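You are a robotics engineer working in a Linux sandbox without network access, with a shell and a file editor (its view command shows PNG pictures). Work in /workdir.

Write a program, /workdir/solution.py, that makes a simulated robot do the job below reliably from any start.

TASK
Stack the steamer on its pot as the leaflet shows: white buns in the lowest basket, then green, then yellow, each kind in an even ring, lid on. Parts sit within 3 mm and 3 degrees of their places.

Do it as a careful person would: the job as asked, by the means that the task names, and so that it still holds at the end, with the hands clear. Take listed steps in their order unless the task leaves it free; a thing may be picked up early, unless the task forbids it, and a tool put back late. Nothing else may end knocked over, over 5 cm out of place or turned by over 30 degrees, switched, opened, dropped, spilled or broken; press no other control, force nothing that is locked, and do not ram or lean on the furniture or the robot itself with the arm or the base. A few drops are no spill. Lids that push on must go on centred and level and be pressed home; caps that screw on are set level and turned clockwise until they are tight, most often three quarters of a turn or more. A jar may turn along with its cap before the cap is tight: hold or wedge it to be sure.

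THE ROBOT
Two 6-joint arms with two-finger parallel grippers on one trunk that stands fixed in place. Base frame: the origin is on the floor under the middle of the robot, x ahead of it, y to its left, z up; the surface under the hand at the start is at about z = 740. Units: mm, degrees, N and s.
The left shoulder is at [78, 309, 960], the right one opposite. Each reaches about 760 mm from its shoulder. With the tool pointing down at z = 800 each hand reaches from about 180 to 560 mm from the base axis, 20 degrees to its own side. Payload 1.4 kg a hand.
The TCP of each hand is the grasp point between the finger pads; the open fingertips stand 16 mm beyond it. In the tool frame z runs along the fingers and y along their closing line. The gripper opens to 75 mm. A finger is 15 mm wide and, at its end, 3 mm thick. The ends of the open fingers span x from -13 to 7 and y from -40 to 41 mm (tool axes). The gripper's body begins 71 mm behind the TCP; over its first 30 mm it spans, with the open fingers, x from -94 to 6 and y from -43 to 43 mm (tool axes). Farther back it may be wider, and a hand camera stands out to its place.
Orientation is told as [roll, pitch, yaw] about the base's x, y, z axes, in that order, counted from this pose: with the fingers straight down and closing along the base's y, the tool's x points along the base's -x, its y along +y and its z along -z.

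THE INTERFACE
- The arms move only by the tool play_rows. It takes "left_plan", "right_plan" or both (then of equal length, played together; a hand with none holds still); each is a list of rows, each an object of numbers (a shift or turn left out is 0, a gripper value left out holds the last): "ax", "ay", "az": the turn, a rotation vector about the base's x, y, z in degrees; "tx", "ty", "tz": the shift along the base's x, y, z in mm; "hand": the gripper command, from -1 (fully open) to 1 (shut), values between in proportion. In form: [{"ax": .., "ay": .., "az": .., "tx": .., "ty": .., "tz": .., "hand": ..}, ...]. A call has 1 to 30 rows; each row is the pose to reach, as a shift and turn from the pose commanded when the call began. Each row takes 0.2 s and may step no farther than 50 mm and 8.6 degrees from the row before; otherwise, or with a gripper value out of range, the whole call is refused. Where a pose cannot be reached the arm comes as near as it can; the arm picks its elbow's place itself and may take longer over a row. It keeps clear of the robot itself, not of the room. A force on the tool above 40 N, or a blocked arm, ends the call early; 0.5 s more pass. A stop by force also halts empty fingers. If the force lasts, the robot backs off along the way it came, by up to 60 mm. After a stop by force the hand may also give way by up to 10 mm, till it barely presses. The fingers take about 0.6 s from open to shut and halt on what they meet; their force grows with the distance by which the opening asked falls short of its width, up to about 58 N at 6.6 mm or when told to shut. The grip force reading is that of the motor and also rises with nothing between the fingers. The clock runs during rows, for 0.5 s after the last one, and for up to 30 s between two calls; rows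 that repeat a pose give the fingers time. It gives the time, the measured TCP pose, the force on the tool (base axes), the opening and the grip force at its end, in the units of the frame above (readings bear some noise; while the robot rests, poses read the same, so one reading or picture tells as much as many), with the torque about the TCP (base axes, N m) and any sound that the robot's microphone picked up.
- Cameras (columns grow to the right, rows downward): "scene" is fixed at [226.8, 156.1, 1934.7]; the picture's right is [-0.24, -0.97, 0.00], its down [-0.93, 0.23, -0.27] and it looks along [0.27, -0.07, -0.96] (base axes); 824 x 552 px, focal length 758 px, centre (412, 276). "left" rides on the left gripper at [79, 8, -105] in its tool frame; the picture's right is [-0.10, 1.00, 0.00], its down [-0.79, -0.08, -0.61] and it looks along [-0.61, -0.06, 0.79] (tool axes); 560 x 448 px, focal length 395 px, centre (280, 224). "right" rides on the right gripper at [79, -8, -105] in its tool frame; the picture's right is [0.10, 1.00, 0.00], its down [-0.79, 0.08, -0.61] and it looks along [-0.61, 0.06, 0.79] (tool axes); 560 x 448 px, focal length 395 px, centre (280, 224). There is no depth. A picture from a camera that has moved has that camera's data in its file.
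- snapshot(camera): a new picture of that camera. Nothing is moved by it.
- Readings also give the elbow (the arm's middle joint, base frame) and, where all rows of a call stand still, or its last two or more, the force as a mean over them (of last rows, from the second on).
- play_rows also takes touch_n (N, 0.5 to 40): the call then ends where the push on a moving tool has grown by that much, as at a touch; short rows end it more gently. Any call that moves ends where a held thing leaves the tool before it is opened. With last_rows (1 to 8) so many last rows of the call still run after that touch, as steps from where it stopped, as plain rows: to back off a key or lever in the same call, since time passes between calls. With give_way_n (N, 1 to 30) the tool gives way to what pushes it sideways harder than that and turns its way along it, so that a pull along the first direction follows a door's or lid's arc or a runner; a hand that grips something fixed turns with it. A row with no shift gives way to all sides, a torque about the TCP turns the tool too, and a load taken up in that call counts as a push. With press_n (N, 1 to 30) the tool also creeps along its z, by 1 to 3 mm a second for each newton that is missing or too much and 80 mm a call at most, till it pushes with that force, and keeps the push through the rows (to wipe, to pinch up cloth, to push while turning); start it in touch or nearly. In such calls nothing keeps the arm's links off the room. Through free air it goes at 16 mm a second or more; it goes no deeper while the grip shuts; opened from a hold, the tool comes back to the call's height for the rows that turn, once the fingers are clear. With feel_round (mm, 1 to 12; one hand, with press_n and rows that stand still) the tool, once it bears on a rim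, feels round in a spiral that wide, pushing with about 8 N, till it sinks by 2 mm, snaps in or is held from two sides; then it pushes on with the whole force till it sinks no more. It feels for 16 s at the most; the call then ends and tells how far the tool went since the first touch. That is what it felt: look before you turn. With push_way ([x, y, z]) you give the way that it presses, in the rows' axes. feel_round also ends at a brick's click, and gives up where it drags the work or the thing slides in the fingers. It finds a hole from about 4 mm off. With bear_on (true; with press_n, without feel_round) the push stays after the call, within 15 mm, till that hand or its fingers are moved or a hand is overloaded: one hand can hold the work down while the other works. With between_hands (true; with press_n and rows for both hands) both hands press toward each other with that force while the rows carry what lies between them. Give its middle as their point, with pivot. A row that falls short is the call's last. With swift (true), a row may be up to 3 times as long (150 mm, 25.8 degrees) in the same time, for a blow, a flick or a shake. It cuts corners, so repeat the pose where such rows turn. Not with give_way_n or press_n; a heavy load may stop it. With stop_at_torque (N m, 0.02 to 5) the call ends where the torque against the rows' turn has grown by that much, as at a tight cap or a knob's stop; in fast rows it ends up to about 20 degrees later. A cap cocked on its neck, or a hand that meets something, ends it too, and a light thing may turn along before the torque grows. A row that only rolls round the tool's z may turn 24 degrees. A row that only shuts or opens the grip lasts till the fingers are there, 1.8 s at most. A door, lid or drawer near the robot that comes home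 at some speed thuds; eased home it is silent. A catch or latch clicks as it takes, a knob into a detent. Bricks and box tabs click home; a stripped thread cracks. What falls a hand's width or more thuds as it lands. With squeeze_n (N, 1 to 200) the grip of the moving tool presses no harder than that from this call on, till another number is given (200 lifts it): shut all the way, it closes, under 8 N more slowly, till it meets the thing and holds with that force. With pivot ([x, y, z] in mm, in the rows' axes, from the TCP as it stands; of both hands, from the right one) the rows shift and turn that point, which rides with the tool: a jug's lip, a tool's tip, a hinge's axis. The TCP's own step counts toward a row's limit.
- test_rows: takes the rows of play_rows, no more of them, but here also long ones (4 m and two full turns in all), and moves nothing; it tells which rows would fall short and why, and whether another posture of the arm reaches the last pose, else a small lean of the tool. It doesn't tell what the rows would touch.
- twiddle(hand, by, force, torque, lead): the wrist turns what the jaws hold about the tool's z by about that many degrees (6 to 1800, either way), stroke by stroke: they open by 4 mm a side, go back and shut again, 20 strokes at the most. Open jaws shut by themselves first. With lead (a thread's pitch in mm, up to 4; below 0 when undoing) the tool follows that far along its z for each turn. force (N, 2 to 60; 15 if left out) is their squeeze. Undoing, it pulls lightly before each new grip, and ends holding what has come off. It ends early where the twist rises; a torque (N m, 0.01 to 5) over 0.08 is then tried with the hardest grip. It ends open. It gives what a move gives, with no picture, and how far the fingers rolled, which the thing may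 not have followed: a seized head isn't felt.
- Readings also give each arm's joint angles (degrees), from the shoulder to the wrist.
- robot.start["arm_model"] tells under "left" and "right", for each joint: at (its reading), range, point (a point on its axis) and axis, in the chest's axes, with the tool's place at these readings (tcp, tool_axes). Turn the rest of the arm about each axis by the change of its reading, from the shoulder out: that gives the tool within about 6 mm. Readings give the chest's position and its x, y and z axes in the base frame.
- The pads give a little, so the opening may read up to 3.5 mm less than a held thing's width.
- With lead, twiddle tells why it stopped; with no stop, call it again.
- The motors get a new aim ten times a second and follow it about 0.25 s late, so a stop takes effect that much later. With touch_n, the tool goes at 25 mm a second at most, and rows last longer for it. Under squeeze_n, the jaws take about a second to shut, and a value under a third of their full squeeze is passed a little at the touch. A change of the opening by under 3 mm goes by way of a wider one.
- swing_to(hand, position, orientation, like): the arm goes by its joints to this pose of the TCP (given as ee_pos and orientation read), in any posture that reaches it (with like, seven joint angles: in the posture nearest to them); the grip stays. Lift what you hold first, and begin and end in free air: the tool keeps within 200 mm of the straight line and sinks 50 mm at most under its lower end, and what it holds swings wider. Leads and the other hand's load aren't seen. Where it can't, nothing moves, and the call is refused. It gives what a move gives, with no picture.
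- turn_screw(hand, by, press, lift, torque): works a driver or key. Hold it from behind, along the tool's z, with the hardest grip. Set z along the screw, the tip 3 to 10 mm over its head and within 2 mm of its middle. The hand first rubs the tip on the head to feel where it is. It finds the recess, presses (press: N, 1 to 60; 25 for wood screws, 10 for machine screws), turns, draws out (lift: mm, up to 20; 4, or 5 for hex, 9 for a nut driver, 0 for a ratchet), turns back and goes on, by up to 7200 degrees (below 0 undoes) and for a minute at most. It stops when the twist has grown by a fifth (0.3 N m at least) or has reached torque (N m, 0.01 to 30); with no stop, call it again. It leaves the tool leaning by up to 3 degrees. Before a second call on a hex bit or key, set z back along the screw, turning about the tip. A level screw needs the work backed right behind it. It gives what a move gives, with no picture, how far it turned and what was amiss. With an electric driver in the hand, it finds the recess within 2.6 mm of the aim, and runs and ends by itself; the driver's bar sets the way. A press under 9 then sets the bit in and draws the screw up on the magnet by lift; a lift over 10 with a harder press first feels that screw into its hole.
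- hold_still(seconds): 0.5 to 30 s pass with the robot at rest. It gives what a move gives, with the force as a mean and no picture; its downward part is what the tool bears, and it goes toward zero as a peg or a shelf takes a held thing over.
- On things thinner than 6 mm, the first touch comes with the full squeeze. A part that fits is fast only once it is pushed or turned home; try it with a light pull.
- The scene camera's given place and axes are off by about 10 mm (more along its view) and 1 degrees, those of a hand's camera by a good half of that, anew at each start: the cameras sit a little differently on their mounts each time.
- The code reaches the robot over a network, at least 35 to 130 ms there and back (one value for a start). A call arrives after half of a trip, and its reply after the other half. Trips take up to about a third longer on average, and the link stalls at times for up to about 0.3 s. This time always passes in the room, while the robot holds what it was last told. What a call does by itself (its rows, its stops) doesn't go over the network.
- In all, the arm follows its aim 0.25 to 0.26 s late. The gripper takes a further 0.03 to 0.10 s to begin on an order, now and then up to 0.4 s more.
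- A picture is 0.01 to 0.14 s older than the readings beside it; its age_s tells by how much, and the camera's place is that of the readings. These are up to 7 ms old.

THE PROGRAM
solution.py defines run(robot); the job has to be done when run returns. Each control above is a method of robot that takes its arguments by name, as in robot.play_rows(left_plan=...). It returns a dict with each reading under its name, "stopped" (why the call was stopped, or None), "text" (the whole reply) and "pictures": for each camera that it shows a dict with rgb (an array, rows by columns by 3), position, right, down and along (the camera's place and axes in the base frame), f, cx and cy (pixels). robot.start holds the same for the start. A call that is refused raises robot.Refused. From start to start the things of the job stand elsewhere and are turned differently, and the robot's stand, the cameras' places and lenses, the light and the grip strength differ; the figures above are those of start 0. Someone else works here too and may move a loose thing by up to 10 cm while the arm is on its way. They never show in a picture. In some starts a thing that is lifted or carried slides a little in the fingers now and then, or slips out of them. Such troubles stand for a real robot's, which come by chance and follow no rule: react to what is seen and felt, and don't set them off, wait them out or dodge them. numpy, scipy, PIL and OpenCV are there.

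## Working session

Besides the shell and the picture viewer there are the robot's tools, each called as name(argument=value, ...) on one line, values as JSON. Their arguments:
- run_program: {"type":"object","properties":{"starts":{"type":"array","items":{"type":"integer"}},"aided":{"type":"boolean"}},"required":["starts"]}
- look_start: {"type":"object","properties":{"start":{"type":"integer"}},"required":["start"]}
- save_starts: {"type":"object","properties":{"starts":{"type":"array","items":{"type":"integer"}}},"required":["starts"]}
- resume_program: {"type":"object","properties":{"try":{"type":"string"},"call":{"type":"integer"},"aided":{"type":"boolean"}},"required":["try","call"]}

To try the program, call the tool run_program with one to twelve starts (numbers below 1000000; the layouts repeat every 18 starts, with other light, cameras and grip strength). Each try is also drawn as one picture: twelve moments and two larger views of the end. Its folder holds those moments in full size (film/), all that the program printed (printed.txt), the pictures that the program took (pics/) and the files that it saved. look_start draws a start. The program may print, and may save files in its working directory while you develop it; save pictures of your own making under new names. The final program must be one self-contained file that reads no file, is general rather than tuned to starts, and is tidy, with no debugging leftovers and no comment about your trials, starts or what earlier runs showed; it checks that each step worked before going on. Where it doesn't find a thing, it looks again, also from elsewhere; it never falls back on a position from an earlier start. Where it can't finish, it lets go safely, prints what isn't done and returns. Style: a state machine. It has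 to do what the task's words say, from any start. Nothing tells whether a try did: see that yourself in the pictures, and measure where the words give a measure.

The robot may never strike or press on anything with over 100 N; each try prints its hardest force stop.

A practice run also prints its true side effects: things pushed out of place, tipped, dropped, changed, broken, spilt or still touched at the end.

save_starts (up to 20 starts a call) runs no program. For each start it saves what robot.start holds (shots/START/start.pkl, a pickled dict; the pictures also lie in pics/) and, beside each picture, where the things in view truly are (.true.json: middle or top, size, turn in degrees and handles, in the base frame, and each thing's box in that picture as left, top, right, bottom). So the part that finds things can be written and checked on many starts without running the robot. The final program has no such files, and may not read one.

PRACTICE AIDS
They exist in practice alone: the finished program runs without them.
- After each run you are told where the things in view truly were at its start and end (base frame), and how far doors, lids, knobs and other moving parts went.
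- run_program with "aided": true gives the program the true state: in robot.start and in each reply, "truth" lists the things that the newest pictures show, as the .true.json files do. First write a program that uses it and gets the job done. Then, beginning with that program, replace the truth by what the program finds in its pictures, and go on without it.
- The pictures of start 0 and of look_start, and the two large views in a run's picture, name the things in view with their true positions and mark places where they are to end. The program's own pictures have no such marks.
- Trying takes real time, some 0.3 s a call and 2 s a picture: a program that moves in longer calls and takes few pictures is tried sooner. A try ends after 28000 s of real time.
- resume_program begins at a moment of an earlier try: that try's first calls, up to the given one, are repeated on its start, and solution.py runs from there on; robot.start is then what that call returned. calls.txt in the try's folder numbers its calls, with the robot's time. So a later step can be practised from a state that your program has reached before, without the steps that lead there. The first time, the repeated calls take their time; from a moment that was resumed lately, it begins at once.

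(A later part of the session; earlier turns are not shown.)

```bash
cd /workdir; cat dev/src/f_world.py
```

```text
# ---------------------------------------------------------------- the things on the table

class Thing:
    """A part whose middle (for the round parts, that of the top edge) and heading the belief tracks.

    A bun is doubted while it may be a false find or may lie tipped.
    """

    def __init__(self, belief, kind, middle):
        self.belief, self.kind, self.axis = belief, kind, UP
        self.failed_grips, self.plain_headings, self.sightings, self.doubted = [], 0, 0, False
        self.indices = belief.add(np.r_[middle, 0], [100, 100, 30, 500])

    @property
    def middle(self):
        return self.belief.mean[self.indices[:3]]

    @property
    def yaw(self):
        return self.belief.mean[self.indices[3]]

    @property
    def tipped(self):
        return self.kind in OUTLINES and self.axis[2] < 1

    def apart(self, point):
        return np.linalg.norm((self.middle - point)[..., :2], axis=-1)

    def suppose(self, middle, yaw):
        """Takes in where a hand has just left it."""
        self.belief.correct(self.indices, lambda values: values - np.r_[middle, yaw], np.diag([4, 4, 3, 6.0]) ** 2)

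    def stands_at(self, z, spread):
        """Takes in the height of the surface under it; returns whether that agrees with the pictures."""
        middle = z + height_of_middle(self.kind, self.axis)
        return self.belief.correct(self.indices[2:3], lambda values: values - middle, np.eye(1) * spread ** 2, 12) < 12


class Sighting:
    """A fit in its camera's own frame, so that it stays true while the belief changes."""

    def __init__(self, hand, view, kind, fit, yaw=None):
        self.hand, self.angles, self.kind = hand, hand.angles, kind
        self.place, self.axis = (fit.origin - view.position) @ view.axes, fit.axis @ view.axes
        self.heading = None if yaw is None else heading(yaw) @ view.axes
        self.plain = self.place[2] < 330 and unit(view.position - fit.origin)[2] > 0.65
        size = 3 if kind in OUTLINES else 6
        frame = np.kron(np.eye(size // 3), view.axes)
        known = fit.information[:size, :size] + np.diag([1e-3, 1e-3, 1e-3, 1, 1, 1][:size])
        self.noise = frame.T @ np.linalg.inv(known) @ frame + np.diag(([0.04] * 3 + [3e-6] * 3)[:size])
        self.noise[:3, :3] += np.outer(self.place, self.place) * (0.008 if kind in OUTLINES else 0.002) ** 2

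    @property
    def middle(self):
        position, axes = self.hand.camera(self.angles)
        return position + axes @ self.place

    @property
    def upward(self):
        return self.hand.camera(self.angles)[1] @ self.axis

    def correct(self, thing, gate=25.0):
        """Corrects the belief by this sighting of a thing, unless the two disagree."""
        level = len(self.noise) == 6 and thing.axis[2] == 1
        size = 6 if level else 3

        def misfit(values):
            position, axes = self.hand.camera(self.angles, values[:, :-4])
            shift = np.einsum("ni,nij->nj", values[:, -4:-1] - position, axes) - self.place
            return np.c_[shift, np.cross(self.axis, axes[:, 2])] if level else shift

        def misturn(values):
            way = self.hand.camera(self.angles, values[:, :-4])[1] @ self.heading
            turned = np.degrees(np.arctan2(way[:, 1], way[:, 0])) - values[:, -1]
            return (wrap(turned[0], 180) + wrap(turned - turned[0], 180))[:, None]

        indices = np.r_[self.hand.model.indices, thing.indices]
        surprise = thing.belief.correct(indices, misfit, self.noise[:size, :size], gate)
        if surprise > gate:
            dbg('   surprise', thing.kind, np.round(thing.middle, 1), np.round(self.middle - thing.middle, 1), round(surprise), np.round(self.upward, 3))  #DBG
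            return False
        thing.sightings += 1
        if self.heading is not None:
            noise = np.eye(1) * (0.3 if self.plain else 4.0) ** 2
            thing.plain_headings += self.plain
            if thing.belief.correct(indices, misturn, noise, 20) > 20:
                dbg('   turned', thing.kind, thing.yaw, misturn(thing.belief.mean[indices][None]))  #DBG
                thing.belief.loosen(thing.indices[3:], 20.0)
                thing.belief.correct(indices, misturn, noise)
        return True


def outside(beyond, above):
    """Distance from a solid, given how far beside it and how far above it a point is."""
    return np.hypot(np.maximum(beyond, 0), np.maximum(above, 0)) + np.minimum(np.maximum(beyond, above), 0)


class World:
    """What is known of the table: trays, loose things, and the top part of the stack."""

    CELL = 4.0
    CELLS = np.stack(np.broadcast_arrays(np.arange(100, 900, CELL)[None], np.arange(-720, 860, CELL)[:, None],
                                         TABLE_Z + TRAY_HEIGHT / 2), -1)

    def __init__(self):
        self.belief = Belief()
        self.things, self.trays = [], []
        self.top, self.layers = None, 0
        self.table = np.zeros(self.CELLS.shape[:2])

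    def of_kind(self, kind):
        return [thing for thing in self.things if thing.kind == kind and thing is not self.top]

    def add(self, kind, middle):
        self.things.append(Thing(self.belief, kind, middle))
        return self.things[-1]

    def in_stack(self, point):
        return self.top is not None and self.top.apart(point) < BASKET_RIM[0]

    def shortfall(self, kind):
        """How many parts of a kind that are not covered yet have no known place."""
        counts = {bun: count for bun, count, _ in LAYERS[max(self.layers - 1, 0):]}
        counts.update(pot=self.top is None, basket=len(LAYERS) - self.layers, lid=self.layers <= len(LAYERS))
        return max(counts.get(kind, 0), 0) - len(self.of_kind(kind))

    def missing(self):
        return [kind for kind in MIDDLES if self.shortfall(kind) > 0]

    def pile_on(self, thing):
        """Makes a part the top of the stack and forgets what it covers."""
        self.things = [other for other in self.things if other is thing or not self.in_stack(other.middle)]
        self.top, self.layers = thing, self.layers + 1

    @contextmanager
    def leaving_out(self, thing):
        """Has the pictures not matched with a thing that may be covered."""
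        self.things.remove(thing)
        try:
            yield
        finally:
            self.things.append(thing)

    # -- surfaces

    def map_surfaces(self, views):
        """Finds the trays and the bare table in several views."""
        tray, table, weight = np.zeros((3,) + self.table.shape)
        for view in views:
            light, red, yellow = np.moveaxis(view.sample(view.colours, view.project(self.CELLS)), -1, 0)
            sure = view.sees(self.CELLS) * (np.linalg.norm(self.CELLS - view.position, axis=-1) / 400) ** -4
            tray += sure * ((red < -0.09) & (abs(yellow) < 0.2))
            table += sure * ((abs(red) < 0.07) & (abs(yellow) < 0.12) & (light > -0.7))
            weight += sure
        self.table = table / (weight + 0.02)
        votes = ((tray - table) / (weight + 0.02)).astype(np.float32)
        side, pivot = int(TRAY_SIDE / self.CELL), (votes.shape[1] / 2, votes.shape[0] / 2)
        self.trays = []
        while len(self.trays) < 2:
            options = []
            for yaw in np.arange(-45, 45, 1.0):
                back = cv2.getRotationMatrix2D(pivot, -yaw, 1.0)
                back[:, 2] -= back[:, :2] @ [100, 0]
                turned = cv2.warpAffine(votes, back, (votes.shape[1] + 200, votes.shape[0]),
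                                        flags=cv2.INTER_LINEAR | cv2.WARP_INVERSE_MAP)
                _, best, _, at = cv2.minMaxLoc(cv2.blur(turned, (side, side)))
                options.append((best, yaw, back @ np.r_[at, 1]))
            best, yaw, at = max(options, key=lambda option: option[0])
            if best < 0.08:
                break
            self.trays.append((self.CELLS[0, 0] + np.r_[at * self.CELL, 0], about(2, yaw)))
            votes[self.beyond_tray(self.CELLS, self.trays[-1]) < 15] = -1

    @staticmethod
    def beyond_tray(points, tray):
        return abs((points - tray[0]) @ tray[1][:, :2]).max(-1) - TRAY_SIDE / 2

    def surface(self, point):
        """The height of what a thing stands on at a place, and how sure that is."""
        if self.in_stack(point):
            return self.top.middle[2] - BASKET_DEPTH, 0.6
        beyond = min((self.beyond_tray(point, tray) for tray in self.trays), default=0.0)
        if abs(beyond) < 8:
            return TABLE_Z + TRAY_FLOOR / 2, 2.5
        return TABLE_Z + TRAY_FLOOR * (beyond < 0), 0.5

    def bare(self, point, radius):
        """Whether a part of some radius can stand at a place on the table or on a tray."""
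        beyond = min((self.beyond_tray(point, tray) for tray in self.trays), default=np.inf)
        near = np.linalg.norm((self.CELLS - point)[..., :2], axis=-1) < radius + 23
        return beyond < -radius - 22 or (beyond > radius + 15 and self.table[near].mean() > 0.7)

    def by_leaflet(self, points):
        """How deep points lie in the room where the leaflet may stand, which leans back behind the pot."""
        pots = [self.top] if self.top else self.of_kind("pot")
        x, y, z = np.moveaxis(points - np.r_[pots[0].middle[:2] if pots else (500, 130), TABLE_Z], -1, 0)
        return np.maximum(x - 150 - 0.3 * z, 0) * (abs(y) < 360) * (z < 330)

    def solids(self, without):
        """Upright rings and discs as (centre, inner radius, outer radius, top, rounding)."""
        for thing in self.things:
            middle = thing.middle
            if thing is without:
                continue
            if thing.kind == "yellow" or thing.tipped:
                yield middle, -99, 11, middle[2] + 11, 5
            elif thing.kind in OUTLINES:
                yield middle, -99, 0, middle[2] - 2.5, 16.8
            elif thing.kind == "basket":
                yield middle, *BASKET_RIM, middle[2], 0
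            elif thing.kind == "lid":
                yield middle, -99, BASKET_RIM[1], middle[2] + 4, 0
                yield middle, -99, 24, middle[2] + LID_HEIGHT - LID_EDGE, 0
            if thing.kind == "pot" or thing is self.top:
                yield middle, *POT_RIM, TABLE_Z + POT_HEIGHT, 0
                for side in (-12, 12, 168, 192):
                    yield middle + 92 * heading(thing.yaw + side), -99, 18, TABLE_Z + POT_HEIGHT - POT_HANDLE_DROP, 5

    def clearance(self, points, radii, arms, without=None, rise=0.0):
        """The least distance of each set of balls, which may yet rise, from the things.

        Flat surfaces count as twice as far.
        """
        trunk = outside(points[..., 0] - TRUNK_FRONT, abs(points[..., 1]) - TRUNK_SIDE) - radii
        plate = outside(outside(points[..., 0] - PLATE_FRONT, abs(points[..., 1]) - PLATE_SIDE),
                        np.maximum(points[..., 2] - PLATE_TOP, PLATE_BOTTOM - rise - points[..., 2])) - radii - 12
        gaps = np.minimum(np.minimum(trunk, plate), 2 * (points[..., 2] - TABLE_Z - radii))
        low, high = (bound(points.reshape(-1, 3), axis=0) for bound in (np.min, np.max))
        for tray in self.trays:
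            beyond = self.beyond_tray(points, tray)
            floor = 2 * (outside(beyond, points[..., 2] - TABLE_Z - TRAY_FLOOR) - radii)
            rim = outside(abs(beyond + 4) - 5, points[..., 2] - TABLE_Z - TRAY_HEIGHT) - radii
            gaps = np.minimum(gaps, np.minimum(floor, rim))
        for centre, inner, outer, top, rounding in [*arms, *self.solids(without)]:
            if np.all(abs(np.clip(centre, low, high) - centre)[:2] < outer + 60) and low[2] < top + 80:
                radius = np.hypot(points[..., 0] - centre[0], points[..., 1] - centre[1])
                beyond = np.maximum(inner - radius, radius - outer)
                gaps = np.minimum(gaps, outside(beyond, points[..., 2] - top) - rounding - radii)
        return gaps.min(-1)

    # -- seeing

    def hidden(self, eyes, points):
        """Whether the stack stands between eyes and points beside it."""
        if self.top is None:
            return np.zeros(np.broadcast(eyes, points).shape[:-1], bool)
        line = points + np.linspace(0, 1, 30)[:, None, None] * (eyes - points)
        blocked = (self.top.apart(line) < POT_RIM[1] + 10) & (line[..., 2] < self.top.middle[2])
        return blocked.any(0) & (self.top.apart(points) > POT_RIM[1] + 10)

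    def shows(self, view, points):
        """Whether a view would show buns at these points well."""
        whole = view.sees(points[:, None] + rim_points(25, 0, 6)).all(1)
        return whole & (np.linalg.norm(points - view.position, axis=1) < 450) & ~self.hidden(view.position, points)

    def see(self, hand, view, wide=False, lost=()):
        """Updates the belief from a view; returns the things that it shows. Buns of lost kinds may lie tipped."""
        sightings = []
        for thing in self.things:
            if thing.kind in RIMS and view.sees(thing.middle + rim_points(BASKET_RIM[1], 0)).mean() > 0.3:
                sightings += self._sight_known(hand, view, thing)
        if wide:
            sightings += self._sight_others(hand, view, sightings)
        seen = self._take_in(sightings, view)
        hand.aim(view)

        def in_the_open(point):
            return (130 < point[0] < 800 and np.linalg.norm(point - view.position) < 650
                    and all(thing.apart(point) > 70 for thing in self.things if thing.kind in RIMS))

        seen += self._take_in([Sighting(hand, view, kind, fit) for kind in OUTLINES for fit in find_buns(
            view, kind, TABLE_Z + TRAY_FLOOR / 2, in_the_open, self.of_kind(kind), kind in lost)], view)
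        hand.aim(view)
        return seen

    def see_inside(self, hand, view, kind, lost):
        """Updates the buns of a kind in the top basket; returns those that the view shows."""
        view.keep(self.top.middle + rim_points(BASKET_RIM[0] + 1, 0, 48))
        fits = find_buns(view, kind, self.top.middle[2] - BASKET_DEPTH, self.in_stack, self.of_kind(kind),
                         kind in lost, 0.1, 0.4)
        return self._take_in([Sighting(hand, view, kind, fit) for fit in fits], view)

    @staticmethod
    def _rim(view, kind, middle, axis, least_seen):
        fit = fit_rim(view, RIMS[kind], middle, axis, 14.0)
        if fit.seen < least_seen or fit.support < 0.74:
            return None
        rim = circle(view, fit, np.mean(RIMS[kind]))[0]
        yellow = np.median(view.sample(view.colours, view.project(rim))[view.sees(rim), 2])
        return fit if (yellow < 0.11) == (kind == "pot") else None

    def _sight_known(self, hand, view, thing):
        fit = self._rim(view, thing.kind, thing.middle, thing.axis, 0.28)
        if fit is None or abs(fit.origin[2] - thing.middle[2]) > 20:
            return []
        return [Sighting(hand, view, thing.kind, fit, YAW_FINDERS[thing.kind](view, fit))]

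    def _sight_others(self, hand, view, known):
        """Searches the whole view for the stack's top, for baskets and for the lid."""
        top = (self.top.kind, self.top.middle[2]) if self.top else ("pot", TABLE_Z + POT_HEIGHT)
        found = []
        for kind, z in [top] + [(kind, TABLE_Z + TRAY_FLOOR / 2 + MIDDLES[kind]) for kind in ("basket", "lid")]:
            spots = islice(rim_spots(view, RIMS[kind], z, view.on_plane(np.array([280, 150.0]), z), 280), 40)
            for spot in islice((spot for spot in spots if all(
                    np.linalg.norm((spot - other.middle)[:2]) > 100 for other in known + found)), 5):
                fit = self._rim(view, kind, spot, UP, 0.5)
                if fit and abs(fit.origin[2] - z) < 35 and (kind == "lid") == (weave_yaw(view, fit) is not None):
                    found.append(Sighting(hand, view, kind, fit, YAW_FINDERS[kind](view, fit)))
        return found

    def _common_shift(self, sightings):
        """The shift that brings the most sightings onto known things, a short one being favoured."""
        shifts = np.reshape([thing.middle - middle for kind, middle in [(one.kind, one.middle) for one in sightings]
                             for thing in self.things if thing.kind == kind], (-1, 3))
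        options = np.vstack([np.zeros(3), shifts])
        votes = np.exp(-np.square(options[:, None] - shifts).sum(-1) / 15 ** 2).sum(1)
        return options[np.argmax(votes - np.linalg.norm(options, axis=1) / 25)]

    def _take_in(self, sightings, view):
        """Matches sightings with known things, the nearest first; the others are moved or new things."""
        seen, doubtful = [], []

        def nearest(sighting, shift=0.0):
            middle = sighting.middle + shift
            return min(((np.linalg.norm((thing.middle - middle) * [1, 1, 2]), index)
                        for index, thing in enumerate(self.things)
                        if thing.kind == sighting.kind and thing not in seen), default=(np.inf, 0))

        while sightings:
            shift = 0.0 if seen else self._common_shift(sightings)
            (distance, index), sighting = min(((nearest(one, shift), one) for one in sightings), key=lambda pair: pair[0])
            sightings.remove(sighting)
            if distance < 60 and sighting.correct(self.things[index]):
                seen.append(self.things[index])
            else:
                doubtful.append(sighting)
        for sighting in doubtful:
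            distance, index = nearest(sighting)
            thing = self.things[index] if distance < 110 else None
            known = thing and (thing.kind in RIMS or distance < 24
                               or (self.shortfall(thing.kind) <= 0 and view.sees(thing.middle[None]).all()
                                   and self.in_stack(thing.middle) == self.in_stack(sighting.middle)))
            if known:
                dbg('   moved', thing.kind, thing.middle.round(1), sighting.middle.round(1))  #DBG
                self._doubt(thing, sighting.hand, distance)
            else:
                thing = self.add(sighting.kind, sighting.middle)
            thing.doubted |= thing.kind in OUTLINES and not (known and distance < 12)
            placed = self._place(thing, sighting)
            if known or (placed and all(other is thing or np.linalg.norm(other.middle - thing.middle) > 20
                                        for other in self.of_kind(thing.kind))):
                seen.append(thing)
            else:
                self.things.remove(thing)
        return seen

    def _doubt(self, thing, hand, distance):
        """Opens the belief to a thing that shows that far from its place; a slight miss may be the arm's."""
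        if thing is not self.top:
            self.belief.loosen(thing.indices, [30, 30, 5, distance])
        elif distance < 6:
            self.belief.loosen(thing.indices, [1.5, 1.5, 0, 0.5])
            hand.model.doubt()
        else:
            self.things = [other for other in self.things if other is thing or not self.in_stack(other.middle)]
            self.belief.loosen(thing.indices, [30, 30, 0, distance])
            hand.model.doubt()

    def _place(self, thing, sighting):
        """Sets a new or moved thing by a sighting; returns whether such a thing can be there."""
        least_tilt = 45.0 if thing.kind in OUTLINES else 1.5
        tilted = sighting.upward[2] < np.cos(np.radians(least_tilt)) and self.trays and thing.kind != "pot"
        thing.axis = sighting.upward if tilted and thing is not self.top else UP
        if not sighting.correct(thing):
            return False
        if thing.kind == "pot":
            return thing.stands_at(TABLE_Z, 0.3)
        if thing.kind in RIMS and (thing.axis[2] < 1 or self.in_stack(thing.middle)):
            return True
        z, spread = self.surface(thing.middle)
        return thing.stands_at(z, spread + 1.5 * thing.doubted)
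```

```bash
cd /workdir; cat dev/src/g_plan.py; sed -n 1,230p dev/src/h_job.py
```

```text
# ---------------------------------------------------------------- planning

YAWS = np.arange(0, 360, 6.0)[:, None]
OPEN_TO_TAKE = {"white": 50.0, "green": 50.0, "yellow": 48.0, "basket": 22.0, "lid": 30.0}
OPEN_TO_LEAVE = {"white": 40.0, "green": 40.0, "yellow": 40.0, "basket": 22.0, "lid": 30.0}
GRIPPED = {"white": 33.0, "green": 33.0, "yellow": 31.0, "basket": 6.0, "lid": 8.0}
SQUEEZE = {"white": 10, "green": 10, "yellow": 10, "basket": 40, "lid": 40}


def grips(kind, yaw):
    """Ways to hold an upright part, by tool heading and variant: TCP from its middle, tool axes, awkwardness."""
    if kind == "lid":
        lean, roll = (grid.ravel() for grid in np.meshgrid(np.arange(-15, 31, 5.0), np.arange(-40, 41, 5.0)))
        axes = tool_axes(yaw + np.array([[90.0], [-90.0]]), lean, roll)
        return (LID_BAR - LID_EDGE) * UP - axes @ PADS, axes, 0.03 * abs(lean) + 0.03 * abs(roll)
    if kind == "basket":
        lean, side = (grid.ravel() for grid in np.meshgrid(np.arange(10, 36, 5.0), [1, -1]))
        axes = tool_axes(YAWS, lean)
        depth = 22.0
        pad_middle = depth * (np.tan(np.radians(39.5 - lean)) - np.tan(np.radians(lean))) / 2
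        offsets = (np.mean(BASKET_RIM) * side[:, None] * axes[..., 1] - depth * UP - axes @ [-1, 0, 16]
                   - pad_middle[:, None] * heading(YAWS))
        return offsets, axes, 0.06 * abs(lean - 20)
    # At the end of the reach, a higher grip keeps the camera off the table.
    stances = [(lean, 0) for lean in np.r_[-35, -30, -23, -16, -10:46:5, 48:56:2.5]]
    stances += [(lean, higher) for lean in np.arange(53, 62, 2.0) for higher in (3, 6, 9)]
    lean, higher, roll = np.array([(*stance, roll) for stance in stances
                                   for roll in ([0] if kind == "yellow" else [0, -7, 7])]).T
    axes = tool_axes(YAWS, lean, roll)
    offsets = (WAISTS[kind] - BUN_MIDDLE + higher[:, None]) * UP - axes @ [0, 0, 10.5]
    lowest = (axes[..., 2, :] @ finger_points(OPEN_TO_TAKE[kind]).T).min(-1) + offsets[..., 2] + BUN_MIDDLE
    offsets[..., 2] += np.maximum(2.8 - lowest, 0)
    return offsets, axes, 0.02 * abs(lean - 10) + 0.1 * np.maximum(-10 - lean, 0) + 0.25 * higher


def overhang(points, radii, margin):
    """How far each set of balls has to go forward to rise past the robot's plate by a margin."""
    under = (points[..., 2] - radii < PLATE_TOP) & (abs(points[..., 1]) < PLATE_SIDE + margin)
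    return (under * (PLATE_FRONT + margin + radii - points[..., 0])).max(-1, initial=0)


def rate(world, hand, positions, axes, widths, rise, without):
    """Merit and clearance of tool poses that are reached from straight above."""
    angles, ease = hand.model.solve(positions, axes)
    ease = np.minimum(ease, hand.model.solve(positions + rise * UP, axes)[1])
    clear, risk = np.full(ease.shape, -99.0), 0.004 * abs(angles[..., 5])
    reached = ease > 1
    if reached.any():
        body = hand.body(angles[reached], widths)
        clear[reached] = world.clearance(*body, without, rise)
        risk[reached] += 0.05 * world.by_leaflet(body[0]).max(-1) + 0.04 * overhang(*body[:2], 32)
    return -6 * np.exp(-clear / 2.5) - 4 * np.exp(-np.maximum(ease, 0) / 8) - risk, clear


def rise_at(world, kind, point):
    """How far above its place a part is brought before it is lowered."""
    if kind not in OUTLINES:
        return 26.0
    return BASKET_DEPTH + 10 if world.in_stack(point) else 40.0


def opening_at(world, kind, point):
    return OPEN_TO_LEAVE[kind] + 2 if kind in OUTLINES and world.in_stack(point) else OPEN_TO_TAKE[kind]


def plan_grip(world, hand, thing, middle, goal, goal_yaw, least, upright):
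    """The best grip on a thing at middle with which it can be set down at goal, a given line of it being upright.

    It is the TCP from the middle, the tool's axes and that line, or None.
    """
    kind = thing.kind
    offsets, axes, awkward = grips(kind, thing.yaw)
    tilt = tilt_to(upright)
    taking, clear = rate(world, hand, middle + offsets @ tilt.T, tilt @ axes,
                         (opening_at(world, kind, middle), GRIPPED[kind]), rise_at(world, kind, middle), thing)
    taking[clear < least] = -np.inf
    failures = sum(np.einsum("...ij,ij", tilt @ axes, failed) > 2.7 for failed in thing.failed_grips)
    taking -= np.where(failures > 1, np.inf, 5 * failures)
    if kind in OUTLINES:
        askew = abs((tilt @ axes)[..., 1] @ thing.axis)
        taking -= np.where((askew > 0.2) & (upright[2] < 1), np.inf, 9 * askew)
    if np.isinf(taking).all():
        return None
    leaving = []
    for spin in [0] if goal_yaw is None else goal_yaw - thing.yaw + np.array([0, 180]):
        spun = about(2, spin)
        merit, clear = rate(world, hand, goal + offsets @ spun.T + UP, spun @ axes, OPEN_TO_LEAVE[kind],
                            rise_at(world, kind, goal), thing)
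        leaving.append(np.where(clear < least, -np.inf, merit))
    total = taking + (leaving[0].max(0) if goal_yaw is None else np.maximum(*leaving)) - awkward
    best = np.unravel_index(np.argmax(total), total.shape)
    return None if np.isinf(total[best]) else (tilt @ offsets[best], tilt @ axes[best], upright)


def plan_set_down(world, hand, goal, goal_yaw):
    """The best heading at which to set the held part down at goal, or None."""
    hold = hand.hold
    yaws = np.arange(0, 360, 3.0) if goal_yaw is None else goal_yaw + np.array([0, 180.0])
    axes = about(2, yaws) @ hold.axes.T
    merit, clear = rate(world, hand, goal + UP - axes @ hold.middle, axes, OPEN_TO_LEAVE[hold.kind],
                        rise_at(world, hold.kind, goal), None)
    merit -= 0.002 * np.linalg.norm(rotvec_of(axes @ hand.pose[1].T), axis=1)
    best = np.argmax(merit)
    dbg('  set-down yaw', yaws[best], 'clear', clear[best].round(1), 'tool', tool_text(axes[best]))  #DBG
    return yaws[best] if clear[best] > -2 else None


def viewpoints(world, hand, point, distance, slant, way=np.zeros(3)):
    """Some readings at which a point shows clear of the fingers, from about that distance, slant and way."""
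    yaw, lean, roll, away = (grid.ravel() for grid in np.meshgrid(
        np.arange(0, 360, 10.0), np.arange(-22, 41, 7.0), [0, -12, 12.0], distance * np.array([0.9, 1, 1.15])))
    axes = tool_axes(yaw, lean, roll)
    aside = -0.3 * np.sign(hand.hold.middle[1]) if hand.hold and hand.hold.kind == "basket" else 0.0
    sight = axes @ hand.mount[1] @ unit(np.array([aside, -0.29, 1]))
    angles, ease = hand.model.solve(point - away[:, None] * sight - axes @ hand.mount[0], axes)
    merit = (-abs(np.degrees(np.arccos(-sight[:, 2])) - slant) / 10 - 4 * abs(away / distance - 1)
             - abs(angles - hand.angles).sum(1) / 150 - 9 * world.hidden(point - away[:, None] * sight, point)
             + 3 * sight @ way)
    order = np.flatnonzero(ease > 5)[np.argsort(-merit[ease > 5])][:500]
    if len(order):
        body = hand.body(angles[order], 75.0, hand.hold)
        off_leaflet = world.by_leaflet(body[0]).max(1) <= np.clip(world.by_leaflet(point) - 50, 0, 50)
        order = order[(world.clearance(*body) > 20) & off_leaflet]
    return [angles[order[rank]] for rank in (0, 5, 25, 100) if rank < len(order)]


def peeps(world, hand, view, position, axes, up):
    """Some readings beside and above a tool pose from which much of the stack's rim shows past the held part."""
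    shifts = np.array([far * heading(way) + (up + more) * UP for far in np.arange(0, 201 + up, 15.0)
                       for way in np.arange(0, 360, 20.0) for more in (0, 30, 60)])
    rim = world.top.middle + rim_points(BASKET_RIM[1], 0)
    now = hand.pose
    shown = view.sees(now[0] + (rim - position - shifts[:, None]) @ axes @ now[1].T).mean(1)
    angles, ease = hand.model.solve(position + shifts, np.broadcast_to(axes, (len(shifts), 3, 3)))
    merit = np.minimum(shown, 0.8 if up else 0.55) - np.linalg.norm(shifts, axis=1) / 500
    order = np.flatnonzero((ease > 0.5) & (shown > 0.35))
    order = order[np.argsort(-merit[order])][:60]
    if len(order):
        order = order[world.clearance(*hand.body(angles[order], hand.width, hand.hold)) > 12]
    if len(order): dbg('  peep', shifts[order[0]].round(), shown[order[0]])  #DBG
    return angles[order[::15]]


def column(hand, angles, top, pull, margin):
    """Readings that raise the tool to a height.

    It comes out from under the robot's plate, draws in where the reach ends and leans where a joint does.
    """
    position, axes = hand.model.tool(angles)
    position = position + [overhang(*hand.body(angles, hand.width, hand.hold)[:2], margin), 0, 0]
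    heights = np.linspace(position[2], top, int((top - position[2]) / 25) + 2)[1:]
    inward = unit((hand.kinematics.base - position) * [1, 1, 0])
    stops = position * [1, 1, 0] + heights[:, None, None] * UP + np.arange(0, 300, 8.0)[:, None] * inward
    options = hand.model.solve(stops, axes)[0]
    first = np.argmax(options[..., 2] > ELBOW_RANGE[0], axis=1)
    raised = [*options[np.arange(len(heights)), first], options[-1, first[-1]:][:pull // 8 + 1][-1]]
    return [angles, *np.clip(raised, *hand.kinematics.limits.T)]


def route(world, hand, goal):
    """A path of readings up, across and down that keeps clear of the things, or None."""
    start = hand.angles
    lowest = max(hand.model.tool(angles)[0][2] for angles in (start, goal))
    best, best_score = None, -np.inf
    for rise, style in product((0, 25, 55, 90, 130, 180, 240), ((0, 35), (100, 35), (0, 15))):
        up, down = (column(hand, angles, lowest + rise, *style) for angles in (start, goal))
        stops = np.array(up + down[::-1])
        path = np.vstack([np.linspace(a, b, int(abs(b - a).max() / 1.5) + 2)[:-1]
                          for a, b in zip(stops, stops[1:])] + [goal])
        clear = world.clearance(*hand.body(path, hand.width, hand.hold))
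        gone = np.r_[0, np.cumsum(np.linalg.norm(np.diff(hand.model.tool(path)[0], axis=0), axis=1))]
        # Near its ends a path need not be much clearer than they are.
        score, least = ((clear - np.minimum(most, np.minimum(
            clear[0] + gain * gone, clear[-1] + gain * (gone[-1] - gone)) - 2)).min() for most, gain in ((22, 0.25), (8, 0.1)))
        if least > -2 and score > best_score:
            best, best_score = path, score
        if score >= 0:
            break
    if best_score < -4: dbg('  route score', round(best_score, 1))  #DBG
    return best


# ---------------------------------------------------------------- the job

SURVEY = ((-22, 210, 1000, -3), (-22, 370, 990, 22), (24, 300, 1000, 10), (24, 380, 990, 27), PARKING)
REACH = 760.0
# A place is first held to the narrower tolerance, and to the wider one after some tries.
BUN_TOLERANCE, CENTRE_TOLERANCE, YAW_TOLERANCE = (2.15, 2.6), (1.7, 2.5), (1.5, 2.4)
MOST_SETBACKS, MOST_DEAD_ENDS, MOST_TAKES = 25, 4, 65


def widened(tolerance, retries):
    return np.interp(retries, (0, 3), tolerance)


class Goal:
    """Where a part is to go: a place that follows the stack, or a fixed one on the table."""

    def __init__(self, kind, offset, base=None, yaw=None):
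        self.kind, self.offset, self.base, self.turned = kind, np.array(offset, float), base, yaw

    @property
    def middle(self):
        return self.offset if self.base is None else self.base.middle + about(2, self.base.yaw) @ self.offset

    @property
    def yaw(self):
        return None if self.turned is None else self.base.yaw + self.turned


class Job:
    """The state machine. Each state is a method that returns the next one."""

    def __init__(self, robot):
        self.world, self.refusal = World(), robot.Refused
        self.hands = {name: Hand(robot, name, self.world.belief) for name in HANDS}
        for name, other in (HANDS, HANDS[::-1]):
            self.hands[name].make_room_for(self.hands[other])
        self.hand = self.hands["left"]
        self.thing = self.goal = self.grip = self.yaw = self.last_view = self.lost_at = self.last_trouble = None
        self.setbacks, self.dead_ends, self.takes, self.seat_retries = 0, 0, 0, 0
        self.sought, self.replaced = [], []
        self.stack_sighted, self.stack_lost = False, False
        # Both are (x, y, heading) in the frame of the stack's top part.
        self.pot_in_top, self.aim_off = np.zeros(3), np.zeros(3)

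    def run(self):
        state = self.survey
        while state:
            dbg('STATE', state.__name__)  #DBG
            try:
                state = state()
            except (Trouble, self.refusal, ValueError) as trouble:
                dbg('TROUBLE', trouble, '' if isinstance(trouble, Trouble) else __import__('traceback').format_exc())  #DBG
                self.setbacks, self.last_trouble = self.setbacks + 1, trouble
                state = self.recover if self.setbacks <= MOST_SETBACKS + 3 else self.give_up

    # -- moving and looking

    def use(self, name):
        """Makes a hand the working one, with the other out of its way."""
        if self.hand.name != name:
            self.park()
            self.hand = self.hands[name]

    def park(self):
        self.travel(self.hand.parking)

    def try_travel(self, options):
        """Moves to the first of some readings to which there is a clear way; returns whether there is one."""
        for angles in options:
            path = route(self.world, self.hand, angles)
            if path is not None:
                if not self.hand.follow(path):
                    raise Trouble("the arm was stopped on its way")
                return True
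        return False

    def travel(self, *options):
        if not self.try_travel(options):
            raise Trouble("no clear way for the arm")

    def travel_to(self, position, axes):
        self.travel(self.hand.model.solve(position, axes)[0])

    def view(self):
        """A picture of the working hand, in which what it holds is measured and masked."""
        view = self.last_view = self.hand.view()
        dbg_view(self, view)  #DBG
        if self.hand.hold:
            if not self.hand.holds():
                raise Trouble("the part slipped out")
            self.hand.see_hold(view)
        return view

    def look(self, wide=False, inside=False, lost=()):
        """Takes a picture with the working hand; returns the things that it shows."""
        hand, world, view = self.hand, self.world, self.view()
        seen = world.see(hand, view, wide, lost)
        if inside and 0 < world.layers <= len(LAYERS) and world.top in seen:
            seen += world.see_inside(hand, view, LAYERS[world.layers - 1][0], lost)
        dbg_seen(self, view, seen)  #DBG
        return seen

    def look_at(self, point, distance, slant, **options):
        self.travel(*viewpoints(self.world, self.hand, point, distance, slant))
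        return self.look(**options)

    def lower(self, position, axes, stages, **tolerances):
        """Comes down in stages, correcting the way at each, and settles."""
        for height in stages:
            self.hand.slide(position + height * UP, axes)
        return self.hand.settle(position, axes, **tolerances)

    def placing(self, shift, tilt=np.eye(3)):
        """The tool's pose at which the held part is at its goal, but for a shift and a tilt about its base."""
        hold, goal = self.hand.hold, self.goal
        yaw = self.yaw if goal.yaw is None else self.yaw + wrap(goal.yaw - self.yaw, 180) + self.aim_off[2]
        shift = shift + (height_of_middle(hold.kind, hold.tip) - MIDDLES[hold.kind]) * UP
        if goal.base:
            shift = shift + about(2, goal.base.yaw) @ np.r_[self.aim_off[:2], 0]
        axes = tilt @ about(2, yaw) @ hold.axes.T
        return goal.middle + shift + MIDDLES[hold.kind] * (tilt @ UP - UP) - axes @ hold.middle, axes

    # -- what is to be done next

    def slots(self, share=0.5):
        """The places of the top basket's buns, that share of the way from its own frame to the pot's."""
        top = self.world.top
        kind, count, radius = LAYERS[self.world.layers - 1]
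        x, y, turned = share * self.pot_in_top
        far = turned - 180 * round(top.yaw / 180)
        return [Goal(kind, radius * heading(far + 360 * k / count) + [x, y, BUN_MIDDLE - BASKET_DEPTH], top)
                for k in range(count)]

    def next_goal(self):
        """The first place that is not filled yet and the things that may fill it."""
        world = self.world
        if world.layers:
            slots = self.slots()
            buns = world.of_kind(slots[0].kind)
            ends = np.array([[slot.middle for slot in self.slots(share)] for share in (0, 1)])
            misses = np.reshape([bun.apart(ends).max(0) for bun in buns], (-1, len(slots)))
            retries = [sum(np.linalg.norm(slot.offset - offset) < 9 for offset in self.replaced) for slot in slots]
            filling = misses < widened(BUN_TOLERANCE, retries)
            filling[[bun.doubted or bun.tipped for bun in buns]] = False
            astray = [bun for bun, fills in zip(buns, filling) if not fills.any()]
            inside = [bun for bun in astray if world.in_stack(bun.middle)]
            empty = [slot for slot, filled in zip(slots, filling.T) if not filled.any()]
            if inside and empty:
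                return min(empty, key=lambda slot: inside[0].apart(slot.middle)), inside[:1]
            if empty:
                shoulder = self.hands["left"].kinematics.base
                return min(empty, key=lambda slot: np.linalg.norm(slot.middle - shoulder)), astray
        kind = "basket" if world.layers < len(LAYERS) else "lid"
        offset = np.r_[np.clip(self.pot_in_top[:2], -0.8, 0.8), MIDDLES[kind] - FOOT]
        goal = Goal(kind, offset, world.top, 0.75 * self.pot_in_top[2])
        return goal, [thing for thing in world.of_kind(kind) if world.in_stack(thing.middle)] or world.of_kind(kind)

    def free_places(self, kind, near, without=None):
        """Places on the table or a tray with room for a part, the best for the left hand first."""
        world, radius = self.world, 17 if kind in OUTLINES else BASKET_RIM[1]
        spots = world.CELLS[::4, ::4].reshape(-1, 3)
        reach = np.linalg.norm((spots - self.hands["left"].kinematics.base)[:, :2], axis=1)
        room = np.min([other.apart(spots) - (17 if other.kind in OUTLINES else 110 if other is world.top else 72)
                       for other in world.things if other is not without], axis=0) - radius
        cost = abs(reach - 430) / 50 + np.linalg.norm(spots - near, axis=1) / 300 - np.minimum(room, 65) / 20
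        cost += np.maximum(PLATE_FRONT + 100 + radius - spots[:, 0], 0) / 20
        places, free = [], (room > 12) & (world.by_leaflet(spots + [radius + 20, 0, 0]) == 0)
        for spot in spots[free][np.argsort(cost[free])][:500]:
            if len(places) < 14 and all(np.hypot(*(spot - other)[:2]) > 30 for other in places):
                if world.bare(spot, radius):
                    places.append(np.r_[spot[:2], world.surface(spot)[0] + MIDDLES[kind]])
        return places

    def nearest_hands(self, thing):
        return sorted(self.hands.values(), key=lambda hand: thing.apart(hand.kinematics.base))

    def direct(self, thing, goal, least):
        """The left hand, a grip with which it can bring a thing to its goal, and that goal."""
        grip = plan_grip(self.world, self.hands["left"], thing, thing.middle, goal.middle, goal.yaw, least, thing.axis)
        return grip and ("left", grip, goal)

    def relay(self, thing, goal, least):
        """A hand, a grip and a free place from where the left hand can take the thing on."""
        for place, hand in product(self.free_places(thing.kind, thing.middle, thing), self.nearest_hands(thing)):
            grip = plan_grip(self.world, hand, thing, thing.middle, place, None, least, thing.axis)
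            if grip and plan_grip(self.world, self.hands["left"], thing, place, goal.middle, goal.yaw, least, UP):
                return hand.name, grip, Goal(thing.kind, place)
        return None

    def righting(self, thing, least):
        """A hand, a grip and a free place to set a bun down at, turned as far toward upright as the hand can."""
        places = self.free_places(thing.kind, thing.middle, thing)[:3]
        for amount, place, hand in product((90, 82, 74, 66, 0) if thing.tipped else (0,), places,
                                           self.nearest_hands(thing)):
            upright = turn(amount * unit(np.cross(UP, thing.axis) + 1e-9)) @ UP
            grip = plan_grip(self.world, hand, thing, thing.middle, place, None, least, upright)
            if grip:
                return hand.name, grip, Goal(thing.kind, place)
        return None

    # -- states

    def survey(self):
        """Looks over the table with both hands."""
        world, views = self.world, []
        for name in reversed(HANDS):
            self.hand = self.hands[name]
            self.park()
        for name, side in zip(HANDS, (-1, 1)):
            self.use(name)
            for swing, *rest in SURVEY if name == "left" else SURVEY[::-1]:
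                self.travel(self.hand.posture(side * swing, *rest))
                view = self.hand.view(calibrating=True)
                dbg_view(self, view)  #DBG
                seen = world.see(self.hand, view, wide=True)
                dbg_seen(self, view, seen)  #DBG
                views.append((self.hand, self.hand.angles, view))
        for hand, angles, view in views:
            view.position, view.axes = hand.camera(angles)
        world.map_surfaces([view for _, _, view in views])
        for thing in world.things:
            thing.doubted = thing.kind in OUTLINES and thing.sightings < 2
            if thing.kind != "pot":
                thing.stands_at(*world.surface(thing.middle))
        dbg_world(self)  #DBG
        return self.choose

    def measure_pot(self):
```

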